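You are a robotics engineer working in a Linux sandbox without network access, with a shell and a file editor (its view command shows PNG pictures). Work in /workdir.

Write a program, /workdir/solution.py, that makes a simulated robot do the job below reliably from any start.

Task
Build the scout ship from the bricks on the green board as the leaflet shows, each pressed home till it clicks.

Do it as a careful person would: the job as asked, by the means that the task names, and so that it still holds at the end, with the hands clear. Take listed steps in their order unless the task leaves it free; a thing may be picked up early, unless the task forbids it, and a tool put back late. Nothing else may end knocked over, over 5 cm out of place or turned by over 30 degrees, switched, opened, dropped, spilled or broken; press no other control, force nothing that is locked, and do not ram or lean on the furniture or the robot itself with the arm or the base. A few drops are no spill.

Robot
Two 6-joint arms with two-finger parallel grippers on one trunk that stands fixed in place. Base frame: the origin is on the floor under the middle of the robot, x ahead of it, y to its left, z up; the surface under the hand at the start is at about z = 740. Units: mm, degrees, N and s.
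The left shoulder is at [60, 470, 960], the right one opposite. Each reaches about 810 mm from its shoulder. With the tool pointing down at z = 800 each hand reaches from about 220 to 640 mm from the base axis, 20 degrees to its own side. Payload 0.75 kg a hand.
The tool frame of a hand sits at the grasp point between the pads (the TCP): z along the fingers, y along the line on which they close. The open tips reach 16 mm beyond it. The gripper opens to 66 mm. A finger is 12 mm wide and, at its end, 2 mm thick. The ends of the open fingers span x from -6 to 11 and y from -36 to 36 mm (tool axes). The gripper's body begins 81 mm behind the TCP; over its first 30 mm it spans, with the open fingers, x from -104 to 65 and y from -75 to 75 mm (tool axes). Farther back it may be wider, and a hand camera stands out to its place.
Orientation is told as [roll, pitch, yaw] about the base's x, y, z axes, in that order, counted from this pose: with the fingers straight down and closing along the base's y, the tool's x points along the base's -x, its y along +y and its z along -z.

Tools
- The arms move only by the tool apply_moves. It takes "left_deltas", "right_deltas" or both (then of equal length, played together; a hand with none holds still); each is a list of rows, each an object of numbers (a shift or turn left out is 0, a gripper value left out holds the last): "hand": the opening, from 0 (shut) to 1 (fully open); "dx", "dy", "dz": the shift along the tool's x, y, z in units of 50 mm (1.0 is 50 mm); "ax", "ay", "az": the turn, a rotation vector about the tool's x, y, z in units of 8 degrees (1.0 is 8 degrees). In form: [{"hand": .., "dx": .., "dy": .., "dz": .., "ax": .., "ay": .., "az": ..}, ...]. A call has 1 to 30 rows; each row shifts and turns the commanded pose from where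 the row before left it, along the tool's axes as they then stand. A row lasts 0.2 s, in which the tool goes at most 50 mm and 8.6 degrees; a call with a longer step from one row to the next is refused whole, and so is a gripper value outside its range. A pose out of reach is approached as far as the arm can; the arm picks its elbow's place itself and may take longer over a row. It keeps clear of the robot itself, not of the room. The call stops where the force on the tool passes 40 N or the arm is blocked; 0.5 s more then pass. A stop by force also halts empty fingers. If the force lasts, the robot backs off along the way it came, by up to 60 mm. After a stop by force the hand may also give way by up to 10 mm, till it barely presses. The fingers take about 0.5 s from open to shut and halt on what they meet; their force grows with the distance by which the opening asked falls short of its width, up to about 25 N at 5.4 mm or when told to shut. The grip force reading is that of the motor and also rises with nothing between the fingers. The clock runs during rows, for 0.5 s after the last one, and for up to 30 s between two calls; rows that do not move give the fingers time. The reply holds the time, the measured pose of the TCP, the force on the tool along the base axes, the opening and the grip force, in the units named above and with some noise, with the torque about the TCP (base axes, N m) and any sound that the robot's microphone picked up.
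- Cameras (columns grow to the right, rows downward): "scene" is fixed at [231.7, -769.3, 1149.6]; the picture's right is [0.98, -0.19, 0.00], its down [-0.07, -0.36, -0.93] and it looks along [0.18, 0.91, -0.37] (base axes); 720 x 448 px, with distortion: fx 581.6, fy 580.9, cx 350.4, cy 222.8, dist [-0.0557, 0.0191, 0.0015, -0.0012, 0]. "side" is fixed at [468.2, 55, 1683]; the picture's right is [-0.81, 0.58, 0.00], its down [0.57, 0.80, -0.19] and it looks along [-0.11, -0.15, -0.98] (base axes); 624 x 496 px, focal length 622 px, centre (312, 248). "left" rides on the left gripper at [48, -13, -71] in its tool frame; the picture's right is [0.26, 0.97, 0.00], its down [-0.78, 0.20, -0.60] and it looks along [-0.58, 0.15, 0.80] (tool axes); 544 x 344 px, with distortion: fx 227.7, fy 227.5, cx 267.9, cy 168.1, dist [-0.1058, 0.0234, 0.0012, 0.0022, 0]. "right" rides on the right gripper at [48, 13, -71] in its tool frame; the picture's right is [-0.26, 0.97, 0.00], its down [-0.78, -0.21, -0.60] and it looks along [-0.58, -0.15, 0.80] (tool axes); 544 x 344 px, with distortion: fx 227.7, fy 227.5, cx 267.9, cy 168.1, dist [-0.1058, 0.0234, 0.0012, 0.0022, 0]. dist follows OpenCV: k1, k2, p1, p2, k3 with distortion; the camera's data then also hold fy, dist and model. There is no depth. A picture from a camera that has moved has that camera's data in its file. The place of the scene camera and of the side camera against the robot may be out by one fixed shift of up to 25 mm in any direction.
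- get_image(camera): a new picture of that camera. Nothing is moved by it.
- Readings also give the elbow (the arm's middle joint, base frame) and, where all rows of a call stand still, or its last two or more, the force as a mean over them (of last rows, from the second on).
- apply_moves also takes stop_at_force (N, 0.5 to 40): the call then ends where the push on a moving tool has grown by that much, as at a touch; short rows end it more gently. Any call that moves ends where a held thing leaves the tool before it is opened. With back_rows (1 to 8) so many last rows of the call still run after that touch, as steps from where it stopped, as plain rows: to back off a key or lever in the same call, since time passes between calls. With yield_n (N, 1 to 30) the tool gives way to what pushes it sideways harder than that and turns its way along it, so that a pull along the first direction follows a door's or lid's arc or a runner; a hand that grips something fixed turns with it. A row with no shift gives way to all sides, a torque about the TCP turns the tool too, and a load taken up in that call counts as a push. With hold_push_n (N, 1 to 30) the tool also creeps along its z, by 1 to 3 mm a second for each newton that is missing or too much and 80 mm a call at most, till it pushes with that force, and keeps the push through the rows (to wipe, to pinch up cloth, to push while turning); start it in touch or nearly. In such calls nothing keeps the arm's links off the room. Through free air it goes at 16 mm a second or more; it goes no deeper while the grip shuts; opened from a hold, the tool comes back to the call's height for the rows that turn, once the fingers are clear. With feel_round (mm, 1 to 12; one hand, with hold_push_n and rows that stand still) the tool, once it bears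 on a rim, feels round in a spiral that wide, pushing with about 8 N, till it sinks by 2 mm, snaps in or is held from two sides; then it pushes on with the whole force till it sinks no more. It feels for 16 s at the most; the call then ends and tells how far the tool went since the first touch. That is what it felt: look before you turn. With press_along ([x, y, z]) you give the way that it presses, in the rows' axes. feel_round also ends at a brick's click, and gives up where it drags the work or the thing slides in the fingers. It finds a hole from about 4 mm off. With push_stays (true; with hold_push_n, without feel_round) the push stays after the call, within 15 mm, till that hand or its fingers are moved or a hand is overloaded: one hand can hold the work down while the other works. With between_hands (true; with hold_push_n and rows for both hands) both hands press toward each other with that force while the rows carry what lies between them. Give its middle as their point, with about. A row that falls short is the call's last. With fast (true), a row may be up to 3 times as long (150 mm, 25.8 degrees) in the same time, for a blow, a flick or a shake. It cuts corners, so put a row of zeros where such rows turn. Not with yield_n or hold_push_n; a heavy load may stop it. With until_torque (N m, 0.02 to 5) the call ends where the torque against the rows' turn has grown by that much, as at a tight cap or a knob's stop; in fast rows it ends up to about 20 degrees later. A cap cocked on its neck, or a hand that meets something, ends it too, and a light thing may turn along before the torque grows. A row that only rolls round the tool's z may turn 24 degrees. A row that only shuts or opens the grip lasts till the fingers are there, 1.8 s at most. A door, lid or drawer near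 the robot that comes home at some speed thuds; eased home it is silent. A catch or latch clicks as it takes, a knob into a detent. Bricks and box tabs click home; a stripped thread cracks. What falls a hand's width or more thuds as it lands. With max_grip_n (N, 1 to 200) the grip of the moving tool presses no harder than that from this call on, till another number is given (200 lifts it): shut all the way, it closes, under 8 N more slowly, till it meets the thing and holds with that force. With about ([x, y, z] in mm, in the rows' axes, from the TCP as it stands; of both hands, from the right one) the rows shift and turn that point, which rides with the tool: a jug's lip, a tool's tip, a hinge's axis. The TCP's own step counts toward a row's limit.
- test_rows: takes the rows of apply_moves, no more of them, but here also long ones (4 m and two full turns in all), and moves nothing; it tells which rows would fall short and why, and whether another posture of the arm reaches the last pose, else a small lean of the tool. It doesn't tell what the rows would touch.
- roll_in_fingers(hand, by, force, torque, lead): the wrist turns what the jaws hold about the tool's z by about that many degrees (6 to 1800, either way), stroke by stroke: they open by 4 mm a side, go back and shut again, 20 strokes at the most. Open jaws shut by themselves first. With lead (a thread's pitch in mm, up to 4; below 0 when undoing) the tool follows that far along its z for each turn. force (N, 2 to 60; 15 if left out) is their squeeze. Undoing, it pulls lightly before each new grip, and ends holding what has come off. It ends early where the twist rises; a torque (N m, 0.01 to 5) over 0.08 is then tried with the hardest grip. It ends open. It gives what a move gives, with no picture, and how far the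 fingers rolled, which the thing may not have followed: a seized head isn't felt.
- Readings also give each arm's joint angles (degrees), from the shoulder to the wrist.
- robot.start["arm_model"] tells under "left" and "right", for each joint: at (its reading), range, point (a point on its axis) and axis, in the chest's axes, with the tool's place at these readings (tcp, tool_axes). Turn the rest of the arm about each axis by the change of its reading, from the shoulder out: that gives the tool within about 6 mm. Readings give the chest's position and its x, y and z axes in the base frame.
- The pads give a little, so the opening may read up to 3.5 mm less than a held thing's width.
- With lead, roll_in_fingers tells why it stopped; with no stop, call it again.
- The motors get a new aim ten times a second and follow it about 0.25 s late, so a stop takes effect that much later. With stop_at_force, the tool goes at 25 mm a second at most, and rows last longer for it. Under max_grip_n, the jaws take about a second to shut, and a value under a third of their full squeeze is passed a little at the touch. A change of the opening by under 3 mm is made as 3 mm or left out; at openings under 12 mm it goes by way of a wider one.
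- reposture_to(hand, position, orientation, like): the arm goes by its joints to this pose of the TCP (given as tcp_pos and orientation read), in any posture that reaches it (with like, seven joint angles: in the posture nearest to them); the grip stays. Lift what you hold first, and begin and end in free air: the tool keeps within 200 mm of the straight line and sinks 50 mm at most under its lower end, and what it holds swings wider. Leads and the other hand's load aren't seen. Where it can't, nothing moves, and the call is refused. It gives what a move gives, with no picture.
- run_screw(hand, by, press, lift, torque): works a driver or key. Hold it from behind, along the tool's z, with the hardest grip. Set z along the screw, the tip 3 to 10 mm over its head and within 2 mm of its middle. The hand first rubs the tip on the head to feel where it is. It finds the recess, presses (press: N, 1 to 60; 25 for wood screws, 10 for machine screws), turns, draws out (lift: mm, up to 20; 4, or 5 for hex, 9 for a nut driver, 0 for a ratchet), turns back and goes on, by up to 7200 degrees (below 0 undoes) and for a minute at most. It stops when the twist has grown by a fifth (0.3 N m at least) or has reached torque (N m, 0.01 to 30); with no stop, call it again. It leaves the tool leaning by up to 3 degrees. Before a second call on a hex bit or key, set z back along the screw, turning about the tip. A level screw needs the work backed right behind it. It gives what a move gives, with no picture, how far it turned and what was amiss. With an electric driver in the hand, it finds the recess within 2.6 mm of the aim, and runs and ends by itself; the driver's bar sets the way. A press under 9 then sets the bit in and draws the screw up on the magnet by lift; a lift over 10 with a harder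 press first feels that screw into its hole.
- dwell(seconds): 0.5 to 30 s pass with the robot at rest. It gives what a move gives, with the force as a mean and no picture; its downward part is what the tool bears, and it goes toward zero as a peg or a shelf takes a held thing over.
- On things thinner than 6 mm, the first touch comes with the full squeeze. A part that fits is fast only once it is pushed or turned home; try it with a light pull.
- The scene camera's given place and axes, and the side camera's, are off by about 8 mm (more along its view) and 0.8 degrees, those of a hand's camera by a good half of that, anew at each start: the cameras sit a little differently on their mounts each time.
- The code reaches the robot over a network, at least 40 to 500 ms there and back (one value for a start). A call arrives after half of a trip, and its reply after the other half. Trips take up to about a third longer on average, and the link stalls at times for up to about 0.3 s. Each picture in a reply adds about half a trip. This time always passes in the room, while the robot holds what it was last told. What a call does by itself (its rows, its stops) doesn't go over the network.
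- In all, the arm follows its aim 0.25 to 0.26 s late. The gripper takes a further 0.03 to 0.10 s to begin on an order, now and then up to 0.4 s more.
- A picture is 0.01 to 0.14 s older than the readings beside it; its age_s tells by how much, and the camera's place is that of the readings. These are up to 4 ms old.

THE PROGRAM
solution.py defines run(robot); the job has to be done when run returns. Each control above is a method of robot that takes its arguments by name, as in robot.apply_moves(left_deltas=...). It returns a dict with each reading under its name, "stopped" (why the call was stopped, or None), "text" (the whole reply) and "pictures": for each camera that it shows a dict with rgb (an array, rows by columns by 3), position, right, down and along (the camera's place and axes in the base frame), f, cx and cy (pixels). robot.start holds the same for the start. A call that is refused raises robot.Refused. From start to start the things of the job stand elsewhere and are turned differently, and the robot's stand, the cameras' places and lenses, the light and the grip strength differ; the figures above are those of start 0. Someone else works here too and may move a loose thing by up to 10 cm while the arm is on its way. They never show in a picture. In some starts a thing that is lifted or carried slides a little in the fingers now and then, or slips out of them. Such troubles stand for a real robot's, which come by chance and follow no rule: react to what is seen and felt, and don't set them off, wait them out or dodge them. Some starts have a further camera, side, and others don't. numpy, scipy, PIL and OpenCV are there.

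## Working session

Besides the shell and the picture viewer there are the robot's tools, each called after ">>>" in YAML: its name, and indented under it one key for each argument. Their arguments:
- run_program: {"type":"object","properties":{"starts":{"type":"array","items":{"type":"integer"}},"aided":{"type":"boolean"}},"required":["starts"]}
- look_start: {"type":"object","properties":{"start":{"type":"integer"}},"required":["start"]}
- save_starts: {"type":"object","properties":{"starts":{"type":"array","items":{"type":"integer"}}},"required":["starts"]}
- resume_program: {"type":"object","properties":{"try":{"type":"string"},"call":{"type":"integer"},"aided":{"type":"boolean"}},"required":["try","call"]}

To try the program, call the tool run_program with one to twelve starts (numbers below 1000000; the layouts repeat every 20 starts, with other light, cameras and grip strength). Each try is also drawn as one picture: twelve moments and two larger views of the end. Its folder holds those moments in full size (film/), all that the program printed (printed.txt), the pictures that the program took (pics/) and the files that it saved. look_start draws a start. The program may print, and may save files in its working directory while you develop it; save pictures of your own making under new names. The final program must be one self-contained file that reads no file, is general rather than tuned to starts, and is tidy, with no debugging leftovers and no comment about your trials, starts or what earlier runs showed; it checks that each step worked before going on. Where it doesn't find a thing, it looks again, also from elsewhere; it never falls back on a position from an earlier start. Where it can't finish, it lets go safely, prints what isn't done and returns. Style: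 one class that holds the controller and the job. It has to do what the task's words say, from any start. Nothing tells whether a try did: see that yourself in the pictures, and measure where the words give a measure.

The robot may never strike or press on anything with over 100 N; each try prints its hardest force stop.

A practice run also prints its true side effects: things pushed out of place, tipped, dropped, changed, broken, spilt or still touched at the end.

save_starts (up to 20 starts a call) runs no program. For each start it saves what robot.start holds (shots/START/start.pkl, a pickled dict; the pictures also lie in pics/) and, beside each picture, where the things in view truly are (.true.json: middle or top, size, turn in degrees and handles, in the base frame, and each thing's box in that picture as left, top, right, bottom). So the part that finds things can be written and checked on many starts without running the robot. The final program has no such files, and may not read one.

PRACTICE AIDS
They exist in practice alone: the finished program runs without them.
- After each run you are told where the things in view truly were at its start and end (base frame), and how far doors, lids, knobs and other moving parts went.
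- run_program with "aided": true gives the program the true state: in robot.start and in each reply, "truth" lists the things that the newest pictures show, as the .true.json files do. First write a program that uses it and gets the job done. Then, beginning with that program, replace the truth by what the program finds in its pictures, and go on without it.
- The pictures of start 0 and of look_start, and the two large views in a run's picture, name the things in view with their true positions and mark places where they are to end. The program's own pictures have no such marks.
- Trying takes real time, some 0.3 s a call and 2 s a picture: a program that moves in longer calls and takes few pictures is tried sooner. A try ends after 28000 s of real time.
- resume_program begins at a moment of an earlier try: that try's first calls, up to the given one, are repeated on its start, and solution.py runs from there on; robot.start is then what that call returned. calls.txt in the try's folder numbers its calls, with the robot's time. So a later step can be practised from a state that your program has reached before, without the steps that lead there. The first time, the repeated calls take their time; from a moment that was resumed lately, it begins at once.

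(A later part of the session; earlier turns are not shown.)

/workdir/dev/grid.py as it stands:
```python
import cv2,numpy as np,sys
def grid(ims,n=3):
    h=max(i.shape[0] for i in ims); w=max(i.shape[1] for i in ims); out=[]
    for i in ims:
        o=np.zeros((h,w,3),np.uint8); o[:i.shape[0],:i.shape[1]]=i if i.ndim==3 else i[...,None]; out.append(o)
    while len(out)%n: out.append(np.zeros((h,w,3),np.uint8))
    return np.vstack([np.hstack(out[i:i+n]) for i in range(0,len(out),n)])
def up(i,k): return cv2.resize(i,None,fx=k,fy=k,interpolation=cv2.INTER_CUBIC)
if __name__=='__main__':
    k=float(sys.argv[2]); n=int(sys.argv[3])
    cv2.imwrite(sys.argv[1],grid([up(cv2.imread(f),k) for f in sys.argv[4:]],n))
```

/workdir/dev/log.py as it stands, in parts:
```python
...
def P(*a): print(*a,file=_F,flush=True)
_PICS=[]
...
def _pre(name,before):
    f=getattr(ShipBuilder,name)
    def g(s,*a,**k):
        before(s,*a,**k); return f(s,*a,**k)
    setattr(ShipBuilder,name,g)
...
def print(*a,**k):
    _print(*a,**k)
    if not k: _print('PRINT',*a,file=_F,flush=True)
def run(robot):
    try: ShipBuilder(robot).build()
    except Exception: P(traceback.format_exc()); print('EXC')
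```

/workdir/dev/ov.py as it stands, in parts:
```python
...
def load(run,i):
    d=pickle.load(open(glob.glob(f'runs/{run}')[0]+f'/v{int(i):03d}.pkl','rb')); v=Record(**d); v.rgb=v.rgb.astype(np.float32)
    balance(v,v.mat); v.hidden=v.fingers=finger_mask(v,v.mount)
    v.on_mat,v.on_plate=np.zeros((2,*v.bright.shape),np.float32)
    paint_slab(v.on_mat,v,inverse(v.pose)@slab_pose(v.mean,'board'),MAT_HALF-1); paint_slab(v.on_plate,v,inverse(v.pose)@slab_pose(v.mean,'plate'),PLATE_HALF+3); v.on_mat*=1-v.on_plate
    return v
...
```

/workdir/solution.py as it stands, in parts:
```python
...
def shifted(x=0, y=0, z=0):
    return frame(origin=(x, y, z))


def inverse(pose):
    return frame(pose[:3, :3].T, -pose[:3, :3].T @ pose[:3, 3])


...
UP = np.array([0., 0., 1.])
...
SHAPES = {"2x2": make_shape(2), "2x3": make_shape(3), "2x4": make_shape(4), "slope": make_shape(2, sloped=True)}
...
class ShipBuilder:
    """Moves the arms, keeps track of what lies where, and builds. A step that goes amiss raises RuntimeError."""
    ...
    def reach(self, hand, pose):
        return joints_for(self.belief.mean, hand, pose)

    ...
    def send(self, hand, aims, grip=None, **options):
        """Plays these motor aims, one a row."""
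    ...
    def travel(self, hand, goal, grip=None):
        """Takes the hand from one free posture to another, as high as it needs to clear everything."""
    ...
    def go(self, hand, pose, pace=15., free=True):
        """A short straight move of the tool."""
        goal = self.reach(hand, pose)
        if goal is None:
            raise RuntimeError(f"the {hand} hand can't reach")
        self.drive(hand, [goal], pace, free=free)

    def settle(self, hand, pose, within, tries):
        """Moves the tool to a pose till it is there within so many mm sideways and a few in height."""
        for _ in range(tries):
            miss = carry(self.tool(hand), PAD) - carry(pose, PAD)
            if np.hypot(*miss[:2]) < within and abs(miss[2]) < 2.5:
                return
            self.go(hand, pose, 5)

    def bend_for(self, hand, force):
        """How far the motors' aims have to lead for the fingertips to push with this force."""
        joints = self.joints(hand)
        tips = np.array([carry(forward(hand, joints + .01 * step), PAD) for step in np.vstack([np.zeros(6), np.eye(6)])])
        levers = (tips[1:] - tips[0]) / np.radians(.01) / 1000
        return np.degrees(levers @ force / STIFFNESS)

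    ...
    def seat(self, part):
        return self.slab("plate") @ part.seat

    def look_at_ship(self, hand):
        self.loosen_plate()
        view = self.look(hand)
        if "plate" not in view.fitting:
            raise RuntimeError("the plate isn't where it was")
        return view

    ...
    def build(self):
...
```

View /workdir/view/a.png

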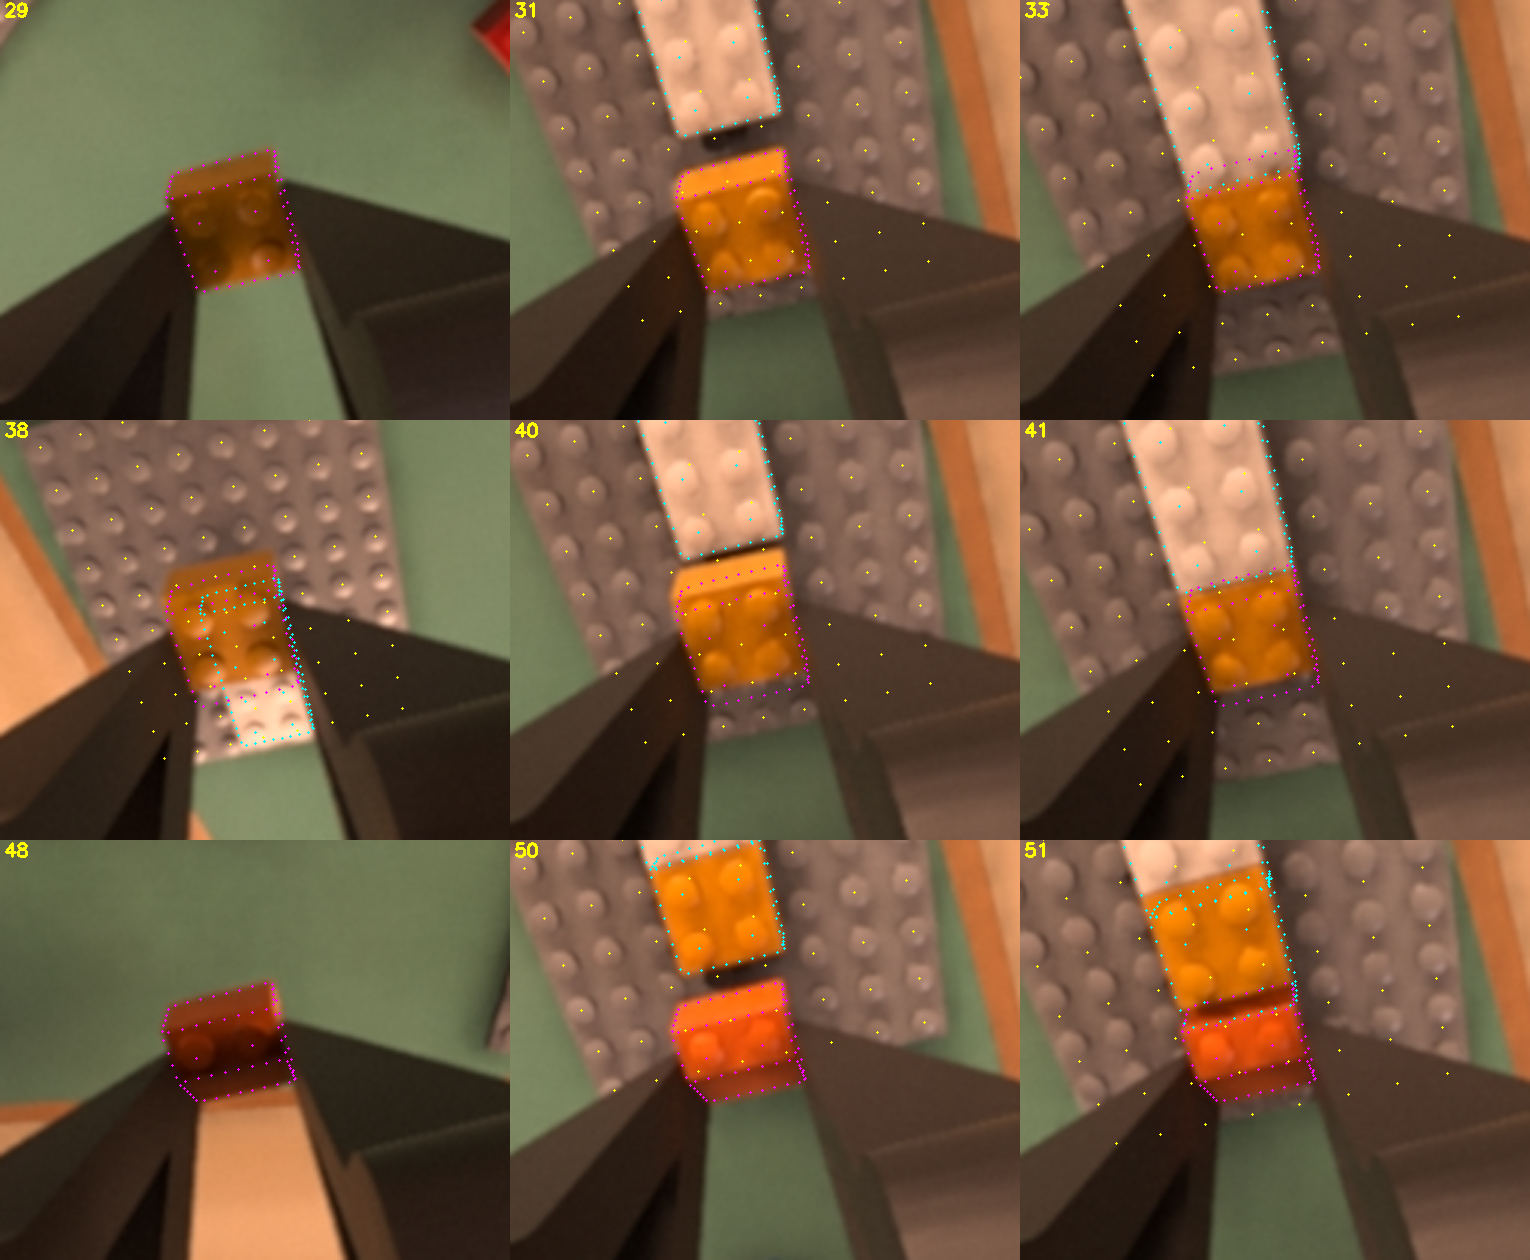

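```bash
cd /workdir; python3 - <<'EOF'
s=open('dev/log.py').read()
s=s[:s.rindex('def run(robot):')]+'''class _Count:
    def __init__(s,r): s._r=r; s.n=0; s.start=r.start; s.Refused=r.Refused
    def __getattr__(s,k):
        f=getattr(s._r,k)
        def g(**a): s.n+=1; return f(**a)
        return g
class _Pk(pickle.Pickler):
    def persistent_id(s,o): return next((k for k in SHAPES if SHAPES[k] is o),None)
class _Un(pickle.Unpickler):
    def persistent_load(s,k): return SHAPES[k]
def _snap(s,name,*a):
    d={k:v for k,v in vars(s).items() if k not in('robot','now')}
    with open(f's{s.robot.n:04d}.pkl','wb') as f: _Pk(f).dump((d,a))
    P('  SNAP',name,s.robot.n)
for _n in('add','place','press','set_down'): _pre(_n,lambda s,*a,_n=_n:_snap(s,_n,*a))
def restore(robot,run,n):
    s=ShipBuilder(_Count(robot)); d,a=_Un(open(f'/workdir/runs/{run}/s{n:04d}.pkl','rb')).load(); vars(s).update(d); s.robot.n=n
    return s,a
def run(robot):
    try: ShipBuilder(_Count(robot)).build()
    except Exception: P(traceback.format_exc()); print('EXC')
'''
open('dev/log.py','w').write(s)
EOF
cat > dev/x3.py <<'EOF'
class Stop(Exception): pass
def _stop(s,p): raise Stop()
ShipBuilder.place=_stop
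_pre('place',lambda s,*a:_snap(s,'place',*a))
EOF
cat src/*.py dev/log.py dev/x3.py > solution.py; sed -n 14,200p runs/019_start18/o.txt | cut -c1-170 | grep -v "^  view" | head -120
```

```text
===== white [-16.   0.   0.] t=62
  fit white [ 363.8  -214.5   752.83] (109, 410, True, 0, -90)
  fit red [ 399.71 -185.99  752.9 ] (85, 170, True, 0, 25)
TAKE t=69 white right cost 1 open 30 tooltilt 0 q [ 41.  28. 111.  -3.  40. 132.] want [ -5.35   0.   -19.7    0.     0.     0.  ]
  held [ -6.23   0.   -17.89   0.     0.4    0.  ] 14.8
PLACE t=93
      seen [ 0.75  2.45 26.01  0.36 -0.    0.03]
      t=105 [ 1.04 -0.06 12.98  0.07 -0.17 -0.12] [-2.4, -2.1, 1.0] 14.8
      seen [ 1.09  0.19 12.55  0.1  -0.13 -0.08]
      t=107 [ 0.94  0.72  2.59  0.41 -0.12 -0.03] [-1.1, -0.7, 0.9] 14.8
      t=108 [ 0.04 -0.9   4.23 -0.19  0.    0.07] [2.1, 3.6, -1.4] 14.8
      t=109 [-0.63 -0.87  0.7  -0.17  0.11 -0.25] [-1.0, -0.7, 4.3] 14.8
      t=110 [-0.18  0.21  0.79  0.12 -0.   -0.14] [1.0, 2.3, -2.1] 14.8
      t=112 [ 0.08  1.35  0.69  0.2  -0.09  0.25] [4.0, 4.4, 5.4] 14.8
      t=114 [-0.05  1.59  0.88  0.31 -0.1  -0.04] [1.5, 2.2, -0.4] 14.8
      seen [ 0.07  1.39  1.63  0.26 -0.11  0.06]
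      t=116 [-0.38  0.62  5.24  0.37 -0.14 -0.31] [0.6, 1.9, -1.1] 14.8
      t=118 [-0.49 -0.56  1.35 -0.13 -0.   -0.04] [-1.2, -1.5, 5.2] 14.8
      t=119 [-0.49 -0.63  1.34 -0.12  0.1  -0.14] [-0.7, -2.3, 7.1] 14.8
      t=120 [-0.57 -0.83  1.34 -0.12  0.2  -0.15] [-0.1, -1.7, 9.5] 14.8
      t=122 [-0.56 -0.91  1.35 -0.23  0.1   0.05] [-0.3, -0.9, 9.0] 14.8
      t=124 [-0.6  -0.97  1.26 -0.43  0.11  0.05] [1.3, 2.9, 17.5] 14.8
      t=125 [-0.53 -0.87  1.26 -0.43  0.12  0.14] [-0.3, -0.6, 5.7] 14.8
      seen [-0.74 -1.03  1.44 -0.46  0.15  0.15]
      t=127 [-0.84 -0.81  7.25 -0.35  0.23 -0.12] [1.5, 1.1, -1.9] 14.8
      t=128 [-0.35 -0.29  6.03  0.14 -0.09 -0.11] [-2.6, -2.8, 1.2] 14.8
      t=130 [-0.25 -0.99  1.52  0.04 -0.08 -0.03] [-0.7, 0.7, 7.6] 14.8
      t=131 [-0.6  -1.7   1.53 -0.27  0.04  0.36] [3.0, 3.7, -0.9] 14.8
      t=132 [-1.72 -0.7   1.61 -0.14  0.34 -0.05] [1.9, 4.1, -1.6] 14.8
      t=134 [-1.02  0.89  1.59  0.16  0.33 -0.05] [2.7, 3.5, -2.1] 14.8
      t=136 [0.07 2.05 1.61 0.04 0.04 0.14] [3.1, 5.1, 6.5] 14.8
      t=137 [ 0.46  2.68  2.71  0.33 -0.17  0.26] [-0.9, -1.9, -0.6] 14.8
      seen [ 0.55  2.29  3.    0.3  -0.17  0.27]
LET_GO t=137
      t=141 [ 1.8   1.88 18.31] [0.4, 0.5, -1.7] 25.0
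      seen [ 1.93  2.07 18.12]
PRESS t=141
      t=144 [0.53 0.34 6.25] [-1.7, -2.8, 0.9] 5.9
      t=146 [-0.86 -1.49  2.33] [-1.6, -3.3, 2.7] 5.9
      t=148 [-1.22 -2.3   1.92] [-2.5, -3.0, 16.2] 6.2
      t=149 [-1.27 -2.31  1.82] [-3.1, -1.9, 21.6] 6.2
      t=151 [-1.3  -2.36  1.71] [-0.1, -1.5, 27.5] 6.2
      t=152 [-1.3  -2.29  1.62] [-0.4, -1.1, 31.7] 6.2
    t=154 ['heard: click']
      t=154 [-1.22 -2.53  0.5 ] [0.7, -1.5, 30.5] 6.2
      t=155 [-1.21 -2.65  0.51] [-0.7, -1.9, 9.7] 6.2
===== yellow [8. 0. 0.] t=156
SEARCH t=156
  fit yellow [306.4  145.33 744.59] (112, 203, True, 0, -68)
TAKE t=175 yellow left cost 6 open 30 tooltilt 0 q [-53.  32. 105.   0.  43.   9.] want [ -5.35   0.   -19.7    0.     0.     0.  ]
  held [ -6.42   0.   -19.12   0.     0.32  -0.  ] 14.4
PLACE t=192
      seen [ 6.42 -0.87 27.44 -0.28 -0.12 -0.32]
      t=199 [ 3.68 -0.88 13.12 -0.28 -0.11 -0.51] [-2.2, 3.6, 0.6] 14.4
      seen [ 3.88 -0.88 12.94 -0.29 -0.09 -0.26]
      t=201 [ 2.19  0.08  5.07  0.08  0.15 -0.05] [-0.9, 3.9, 1.4] 14.4
      t=202 [ 1.15  0.66  5.01 -0.17 -0.28 -0.06] [-2.7, 5.6, 1.9] 14.4
      t=204 [-1.04  1.17  4.98  0.19  0.07 -0.16] [1.5, -5.1, 0.8] 14.4
      t=205 [-1.87  0.63  5.    0.18  0.17 -0.05] [2.0, -2.1, -1.7] 14.4
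      t=206 [-2.42  0.02  4.51  0.06  0.35  0.25] [-1.0, 3.1, 9.7] 14.4
      t=208 [-2.42  0.02  4.51  0.06  0.35  0.25] [0.1, 1.1, 10.4] 14.4
      t=210 [-2.55  0.13  4.42  0.16  0.36  0.25] [-0.3, 1.7, 11.7] 14.4
      t=211 [-2.55  0.13  4.42  0.16  0.36  0.25] [0.2, 0.1, 12.7] 14.4
    t=213 ['heard: click']
      t=213 [-2.79  0.27  3.13  0.36  0.39  0.05] [1.7, -2.9, 16.0] 14.4
      t=214 [-2.57  0.35  3.01  0.17  0.27  0.05] [0.5, 0.9, 8.1] 14.4
      seen [ 0.55 -0.03  2.98  0.18  0.29 -0.11]
LET_GO t=214
      t=218 [ 5.16 -0.42 14.2 ] [1.2, -2.6, -2.5] 24.6
      seen [ 4.75 -0.14 14.55]
PRESS t=218
      t=222 [ 0.45 -0.71  4.04] [-3.9, 4.4, 0.5] 5.1
      t=223 [-1.27 -0.31  1.08] [0.2, -1.4, 1.1] 5.1
      t=225 [-1.35 -0.55  0.68] [-1.5, 0.8, 15.7] 5.1
      t=227 [-1.45 -0.67  0.69] [-0.7, 1.6, 22.1] 5.1
      t=228 [-1.39 -0.77  0.78] [-0.9, 1.4, 23.1] 5.1
      t=229 [-1.52 -0.79  0.69] [1.0, -2.3, 32.7] 5.1
    t=231 ['stopped in row 2 (left hand): the force on the tool passed its limit at 41 N (the readings are from after the stop); the commanded pose is now the measured on
      t=231 [-1.27 -0.42  0.69] [-0.8, 1.2, 3.8] 5.1
  fit yellow [341.23 -33.94 756.8 ] (33, 126, False, 11, -19)
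TAKE t=248 yellow right cost 15 open 30 tooltilt 4 q [58. 44. 80. -2. 53. 76.] want [ -3.68   0.   -20.72   0.   -10.39   0.  ]
      t=257 [0.49 1.92 9.5 ] [0.4, 0.2, 1.4] 30.0
      t=259 [-0.94  1.89  4.33] [-1.8, -1.6, 1.3] 30.0
      t=261 [0.99 1.32 6.08] [1.4, 1.1, -1.8] 30.0
      t=262 [ 0.38 -0.6  -2.26] [-0.5, -1.1, 1.7] 30.0
      t=264 [ 0.24 -0.61 -5.17] [-0.1, -1.1, 0.9] 30.0
  held [ -3.58  -0.   -19.12  -0.   -10.4    0.  ] 14.8
SET_DOWN t=268
    t=275 ['heard: pop']
LET_GO t=277
  fit yellow [ 391.01 -118.63  756.19] (69, 194, False, 5, 140)
  fit white [ 411.2  -135.74  756.67] (15, 256, False, 5, -40)
TAKE t=286 yellow right cost 9 open 30 tooltilt 2 q [ 49.  39.  88.  -3.  51. -91.] want [ -4.14   0.   -19.28   0.    -4.93   0.  ]
  held [ -3.94   0.   -18.16   0.    -5.05   0.  ] 14.8
SET_DOWN t=306
LET_GO t=320
SEARCH t=325
  fit yellow [ 390.92 -132.24  760.17] (71, 148, False, 11, -39)
  fit white [ 411.89 -149.68  764.09] (57, 338, False, 9, 139)
TAKE t=339 yellow right cost 10 open 30 tooltilt 1 q [47. 38. 91. -3. 51. 87.] want [ -3.68   0.   -19.22   0.   -10.5    0.  ]
  held [ -2.81  -0.   -18.66  -0.   -10.69  -0.  ] 14.8
SET_DOWN t=358
LET_GO t=366
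  fit yellow [426.77 -92.95 755.51] (67, 205, False, 8, 31)
  fit white [ 438.59 -114.57  759.03] (28, 370, False, 17, -59)
  fit white [ 438.78 -114.14  757.17] (48, 383, False, 17, -60)
TAKE t=375 yellow right cost 7 open 30 tooltilt 8 q [ 48.  43.  83.  -6.  47. 109.] want [ -4.67   0.   -19.3    1.09   1.09  90.  ]
PRINT yellow brick: the fingers didn't close squarely on the yellow brick
RECOVER t=401
  fit yellow [427.43 -92.21 756.47] (62, 194, False, 3, 121)
  fit white [ 440.44 -113.01  759.55] (21, 352, False, 20, 124)
TAKE t=410 yellow right cost 4 open 30 tooltilt 3 q [ 48.  46.  75.  -4.  56. -72.] want [ -4.49   0.   -19.3    0.    -0.72   0.  ]
  held [ -4.19   0.   -18.55   0.    -0.64   0.  ] 14.8
SET_DOWN t=431
LET_GO t=444
SEARCH t=449
  fit yellow [426.7  -95.89 756.63] (53, 172, False, 10, 123)
  fit white [ 438.53 -118.04  760.35] (11, 320, False, 19, 123)
TAKE t=464 yellow right cost 8 open 30 tooltilt 3 q [ 48.  45.  77.  -4.  55. -73.] want [ -3.75   0.   -19.23   0.    -9.65   0.  ]
  held [ -2.71  -0.   -18.82  -0.    -9.82  -0.  ] 14.8
```

>>> run_program:
  starts: [0]

```text
start 0: the program ran to its end; ended at 68 s after 45 calls; force stops 0; side effects: scout is still touched; picture: runs/020_start0/film.png
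truly, at the start (base frame, mm): grey base plate middle [361.0, -111.0, 750.0], turned 82.0 degrees; white two-by-four brick middle [393.0, -221.0, 754.0], turned 28.0 degrees; yellow two-by-two brick middle [310.0, 10.0, 748.0], turned 104.0 degrees; orange two-by-two sloped brick middle [352.0, -30.0, 754.0], turned -169.0 degrees; blue two-by-two sloped brick middle [415.0, 157.0, 746.0], turned 103.0 degrees; blue two-by-two sloped brick middle [389.0, -29.0, 754.0], turned 103.0 degrees; white two-by-three brick middle [400.0, 8.0, 754.0], turned -159.0 degrees; black two-by-two sloped brick middle [445.0, -225.0, 754.0], turned 122.0 degrees; red two-by-two sloped brick middle [467.0, -61.0, 754.0], turned 83.0 degrees; purple two-by-two brick middle [356.0, 41.0, 754.0], turned -86.0 degrees; building board middle [430.0, -110.0, 744.0], turned -90.0 degrees; scout ship leaflet middle [708.0, -94.0, 873.0], turned -92.0 degrees
truly, at the end (base frame, mm): grey base plate middle [361.0, -111.0, 750.0], turned 82.0 degrees; white two-by-four brick middle [391.0, -221.0, 785.0], turned 28.0 degrees; yellow two-by-two brick middle [310.0, 10.0, 748.0], turned 104.0 degrees; orange two-by-two sloped brick middle [352.0, -30.0, 754.0], turned -169.0 degrees; blue two-by-two sloped brick middle [415.0, 157.0, 746.0], turned 103.0 degrees; blue two-by-two sloped brick middle [389.0, -29.0, 754.0], turned 103.0 degrees; white two-by-three brick middle [400.0, 8.0, 754.0], turned -159.0 degrees; black two-by-two sloped brick middle [445.0, -225.0, 754.0], turned 122.0 degrees; red two-by-two sloped brick middle [467.0, -61.0, 754.0], turned 83.0 degrees; building board middle [430.0, -110.0, 744.0], turned -90.0 degrees; purple two-by-two brick middle [356.0, 41.0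, 754.0], turned -86.0 degrees; scout ship leaflet middle [708.0, -94.0, 873.0], turned -92.0 degrees
EXC
```

```bash
cd /workdir; grep SNAP runs/020_start0/o.txt; tail -3 runs/020_start0/calls.txt;  head -3 runs/020_start0/calls.txt
```

```text
  SNAP add 29
  SNAP place 45
43 66.3 s apply_moves
44 67.5 s apply_moves
45 67.6 s get_image
1 0.1 s get_image
2 0.2 s get_image
3 1.7 s reposture_to
```

```bash
cd /workdir; grep -n "view\|LET_GO\|PLACE\|PRESS" runs/019_start18/o.txt | sed -n 14,45p | cut -c1-150; python3 dev/ov.py 019_start18 16 18 19 20 21 22 23 29 30
```

```text
15:  view 13 t=64 r {'b': (121, 121), 'p': (56, 59)} [ 385.21 -107.23  -89.61  345.69  -34.17  166.02] 11
16:  view 14 t=69 r {'b': (108, 111), 'p': (27, 27)} [ 385.01 -107.33  -89.64  345.33  -34.33  166.05] 11
20:  view 15 t=82 r {'b': (41, 41), 'p': (0, 0)} [ 384.75 -107.39  -89.68  345.14  -34.38  166.02] 11
21:  view 16 t=93 r {'b': (42, 43), 'p': (0, 0)} [ 384.76 -107.36  -89.68  345.15  -34.36  166.02] 10
23:PLACE t=93
24:  view 17 t=102 r {'b': (32, 32), 'p': (82, 82)} [ 384.79 -107.37  -89.7   345.3   -34.03  166.04] 10
27:  view 18 t=105 r {'b': (26, 26), 'p': (80, 80)} [ 384.93 -107.28  -89.69  345.44  -33.77  166.01] 10
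35:  view 19 t=114 r {'b': (21, 22), 'p': (75, 75)} [ 384.67 -107.42  -89.72  345.3   -34.11  165.89] 10
44:  view 20 t=125 r {'b': (21, 21), 'p': (74, 74)} [ 384.64 -107.45  -89.72  345.05  -34.2   165.9 ] 10
54:  view 21 t=137 r {'b': (20, 21), 'p': (74, 74)} [ 384.61 -107.48  -89.73  344.99  -34.62  165.87] 10
56:LET_GO t=137
58:  view 22 t=141 r {'b': (35, 35), 'p': (88, 88)} [ 384.63 -107.49  -89.73  345.05  -34.4   165.91] 12
60:PRESS t=141
72:  view 23 t=158 r {'b': (91, 91), 'p': (136, 136)} [ 384.57 -107.56  -89.74  344.98  -34.31  165.79] 13
73:  view 24 t=164 r {'b': (122, 122), 'p': (126, 126)} [ 384.55 -107.66  -89.75  344.88  -34.4   165.88] 15
74:  view 25 t=171 l {'b': (122, 122), 'p': (84, 84)} [ 385.09 -107.64  -89.86  345.59  -34.53  165.75] 11
75:  view 26 t=175 l {'b': (40, 40), 'p': (1, 1)} [ 385.31 -107.58  -89.89  345.84  -34.54  165.71] 10
78:  view 27 t=181 l {'b': (39, 39), 'p': (38, 38)} [ 385.42 -107.46  -89.92  346.05  -34.64  165.57] 10
79:  view 28 t=192 l {'b': (50, 51), 'p': (24, 24)} [ 385.6  -107.66  -89.95  346.26  -34.75  165.6 ] 9
81:PLACE t=192
82:  view 29 t=197 l {'b': (47, 47), 'p': (79, 79)} [ 385.49 -107.75  -89.91  346.21  -34.85  165.83] 10
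85:  view 30 t=199 l {'b': (39, 39), 'p': (76, 76)} [ 385.52 -107.78  -89.91  346.41  -34.98  165.59] 10
98:  view 31 t=214 l {'b': (31, 31), 'p': (83, 83)} [ 385.56 -107.82  -89.91  349.24  -36.1   165.76] 12
100:LET_GO t=214
102:  view 32 t=218 l {'b': (45, 45), 'p': (90, 90)} [ 385.55 -107.83  -89.92  349.03  -35.74  165.72] 12
104:PRESS t=218
113:  view 33 t=244 r {'b': (79, 79), 'p': (112, 112)} [ 385.56 -107.88  -89.85  348.63  -35.89  165.92] 12
114:  view 34 t=248 r {'b': (81, 81), 'p': (136, 136)} [ 385.62 -107.85  -89.85  348.89  -35.65  165.78] 13
118:  view 35 t=257 r {'b': (75, 75), 'p': (81, 81)} [ 385.51 -107.87  -89.85  348.73  -35.56  165.85] 13
123:  view 36 t=268 r {'b': (80, 80)} [ 385.52 -107.92  -89.85  348.72  -35.54  165.85] 13
126:  view 37 t=272 r {'b': (65, 65)} [ 385.83 -107.91  -89.81  348.94  -35.53  165.89] 14
128:LET_GO t=277
```

View /workdir/view/a.png

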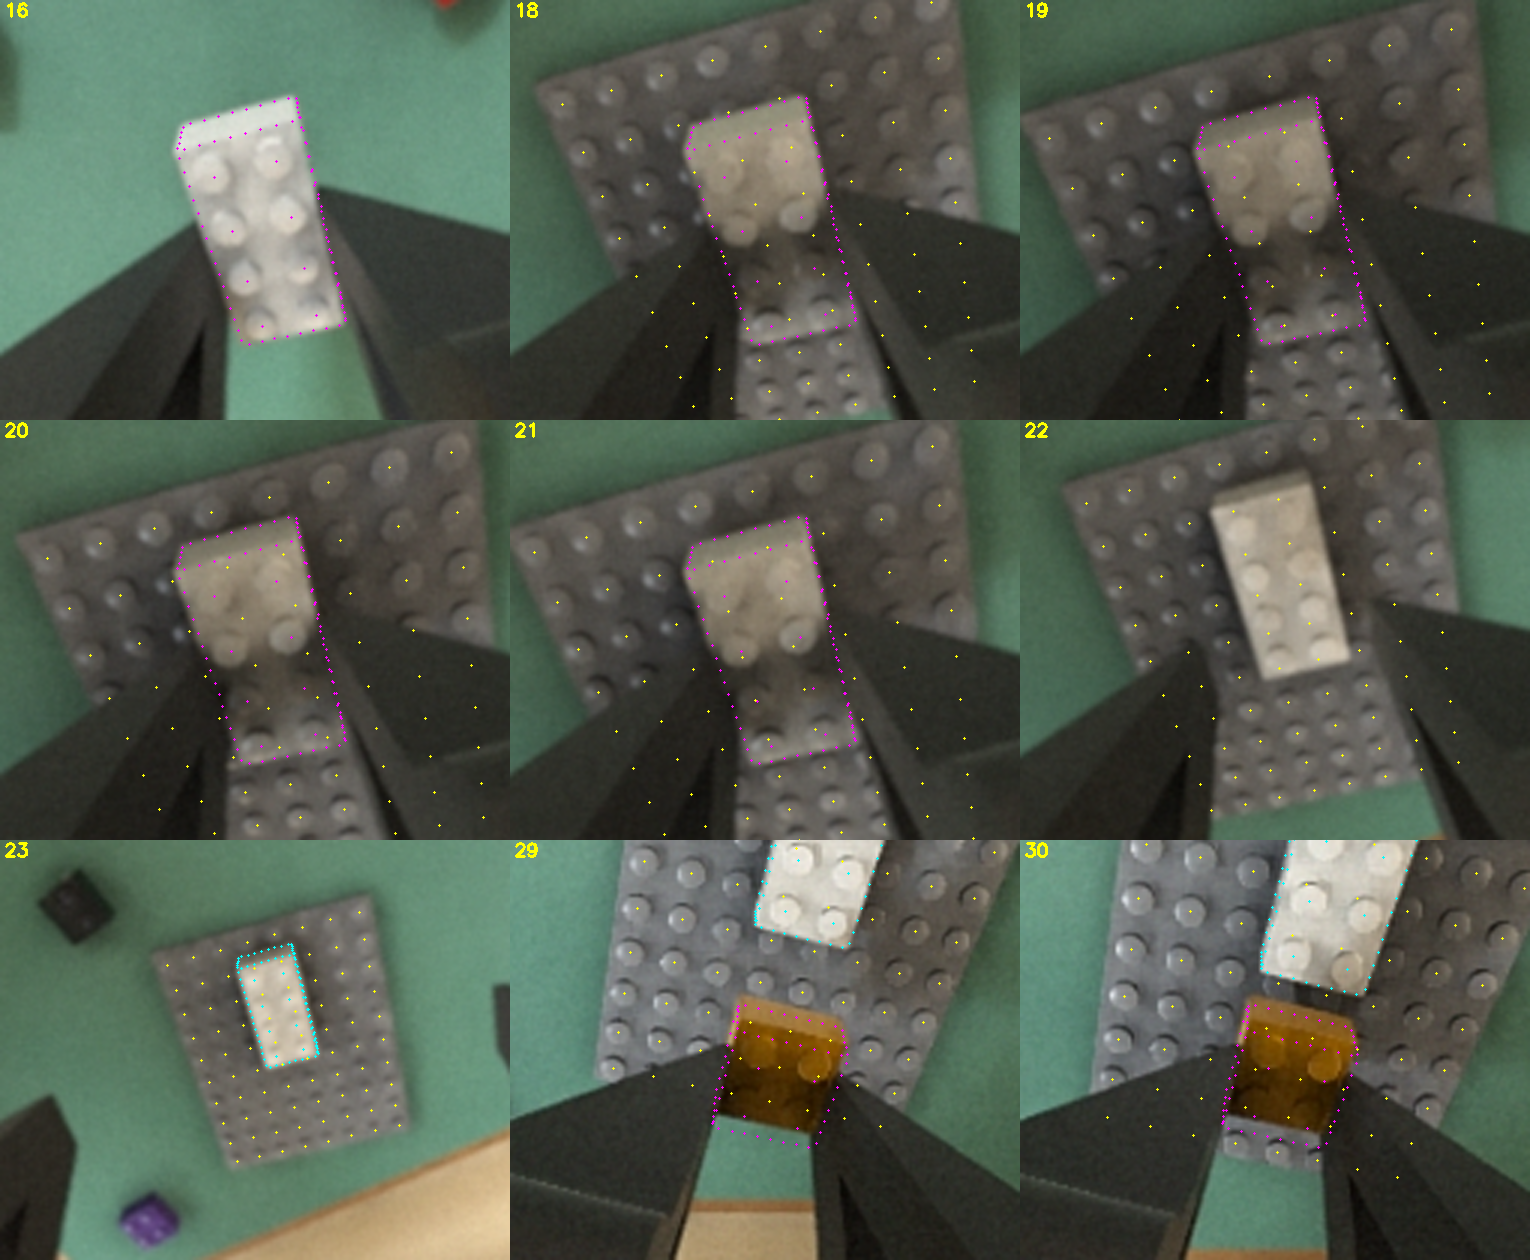

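```bash
cd /workdir; cat > dev/x3.py <<'EOF'
def run(robot):
    s,(part,)=restore(robot,'020_start0',45); _PICS.extend([0]*100)
    try:
        held=s.held; h=held.hand
        above=lambda x,y,z: s.seat(part)@shifted(x,y,z)@inverse(held.pose)
        s.travel(h,s.reach(h,above(0,0,30))); s.look_at_ship(h)
        for F,start,d in((7,(0,2.5),(0,-1)),(7,(2.5,0),(-1,0)),(12,(0,-2.5),(0,1)),(3,(-2.5,0),(1,0))):
            P('#### F',F,start)
            s.go(h,above(*start,12),5); s.look_at_ship(h); s.settle(h,above(*start,5),.6,6); s.go(h,above(*start,.5),2,False)
            a=s.aim[h]; q0=s.reach(h,above(0,0,0)); dq=s.reach(h,above(*d,0))-q0; b=s.bend_for(h,-F*UP)
            s.send(h,[a+b*.5,a+b,a+b])
            for i in range(1,19):
                s.send(h,[a+b+dq*.6*i]*2)
                if i%3==0: s.look_at_ship(h)
            s.go(h,above(0,0,14),5,False)
    except Exception: P(traceback.format_exc())
EOF
cat src/*.py dev/log.py dev/x3.py > solution.py
```

```text
(no output)
```

>>> resume_program:
  try: "020_start0"
  call: 45

```text
start 0: the program ran to its end; ended at 179 s after 134 calls; force stops 0; side effects: scout is still touched; picture: runs/021_start0/film.png
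truly, at the start (base frame, mm): grey base plate middle [361.0, -111.0, 750.0], turned 82.0 degrees; white two-by-four brick middle [393.0, -221.0, 754.0], turned 28.0 degrees; yellow two-by-two brick middle [310.0, 10.0, 748.0], turned 104.0 degrees; orange two-by-two sloped brick middle [352.0, -30.0, 754.0], turned -169.0 degrees; blue two-by-two sloped brick middle [415.0, 157.0, 746.0], turned 103.0 degrees; blue two-by-two sloped brick middle [389.0, -29.0, 754.0], turned 103.0 degrees; white two-by-three brick middle [400.0, 8.0, 754.0], turned -159.0 degrees; black two-by-two sloped brick middle [445.0, -225.0, 754.0], turned 122.0 degrees; red two-by-two sloped brick middle [467.0, -61.0, 754.0], turned 83.0 degrees; purple two-by-two brick middle [356.0, 41.0, 754.0], turned -86.0 degrees; building board middle [430.0, -110.0, 744.0], turned -90.0 degrees; scout ship leaflet middle [708.0, -94.0, 873.0], turned -92.0 degrees
truly, at the end (base frame, mm): grey base plate middle [361.0, -109.0, 765.0], turned 82.0 degrees; white two-by-four brick middle [359.0, -125.0, 772.0], turned 82.0 degrees; yellow two-by-two brick middle [310.0, 10.0, 748.0], turned 103.0 degrees; orange two-by-two sloped brick middle [352.0, -29.0, 754.0], turned -169.0 degrees; blue two-by-two sloped brick middle [415.0, 157.0, 746.0], turned 103.0 degrees; blue two-by-two sloped brick middle [389.0, -28.0, 754.0], turned 103.0 degrees; white two-by-three brick middle [400.0, 9.0, 754.0], turned -159.0 degrees; black two-by-two sloped brick middle [445.0, -224.0, 754.0], turned 122.0 degrees; red two-by-two sloped brick middle [467.0, -60.0, 754.0], turned 83.0 degrees; building board middle [430.0, -109.0, 744.0], turned -90.0 degrees; purple two-by-two brick middle [356.0, 41.0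, 754.0], turned -86.0 degrees; scout ship leaflet middle [708.0, -94.0, 873.0], turned -92.0 degrees
```

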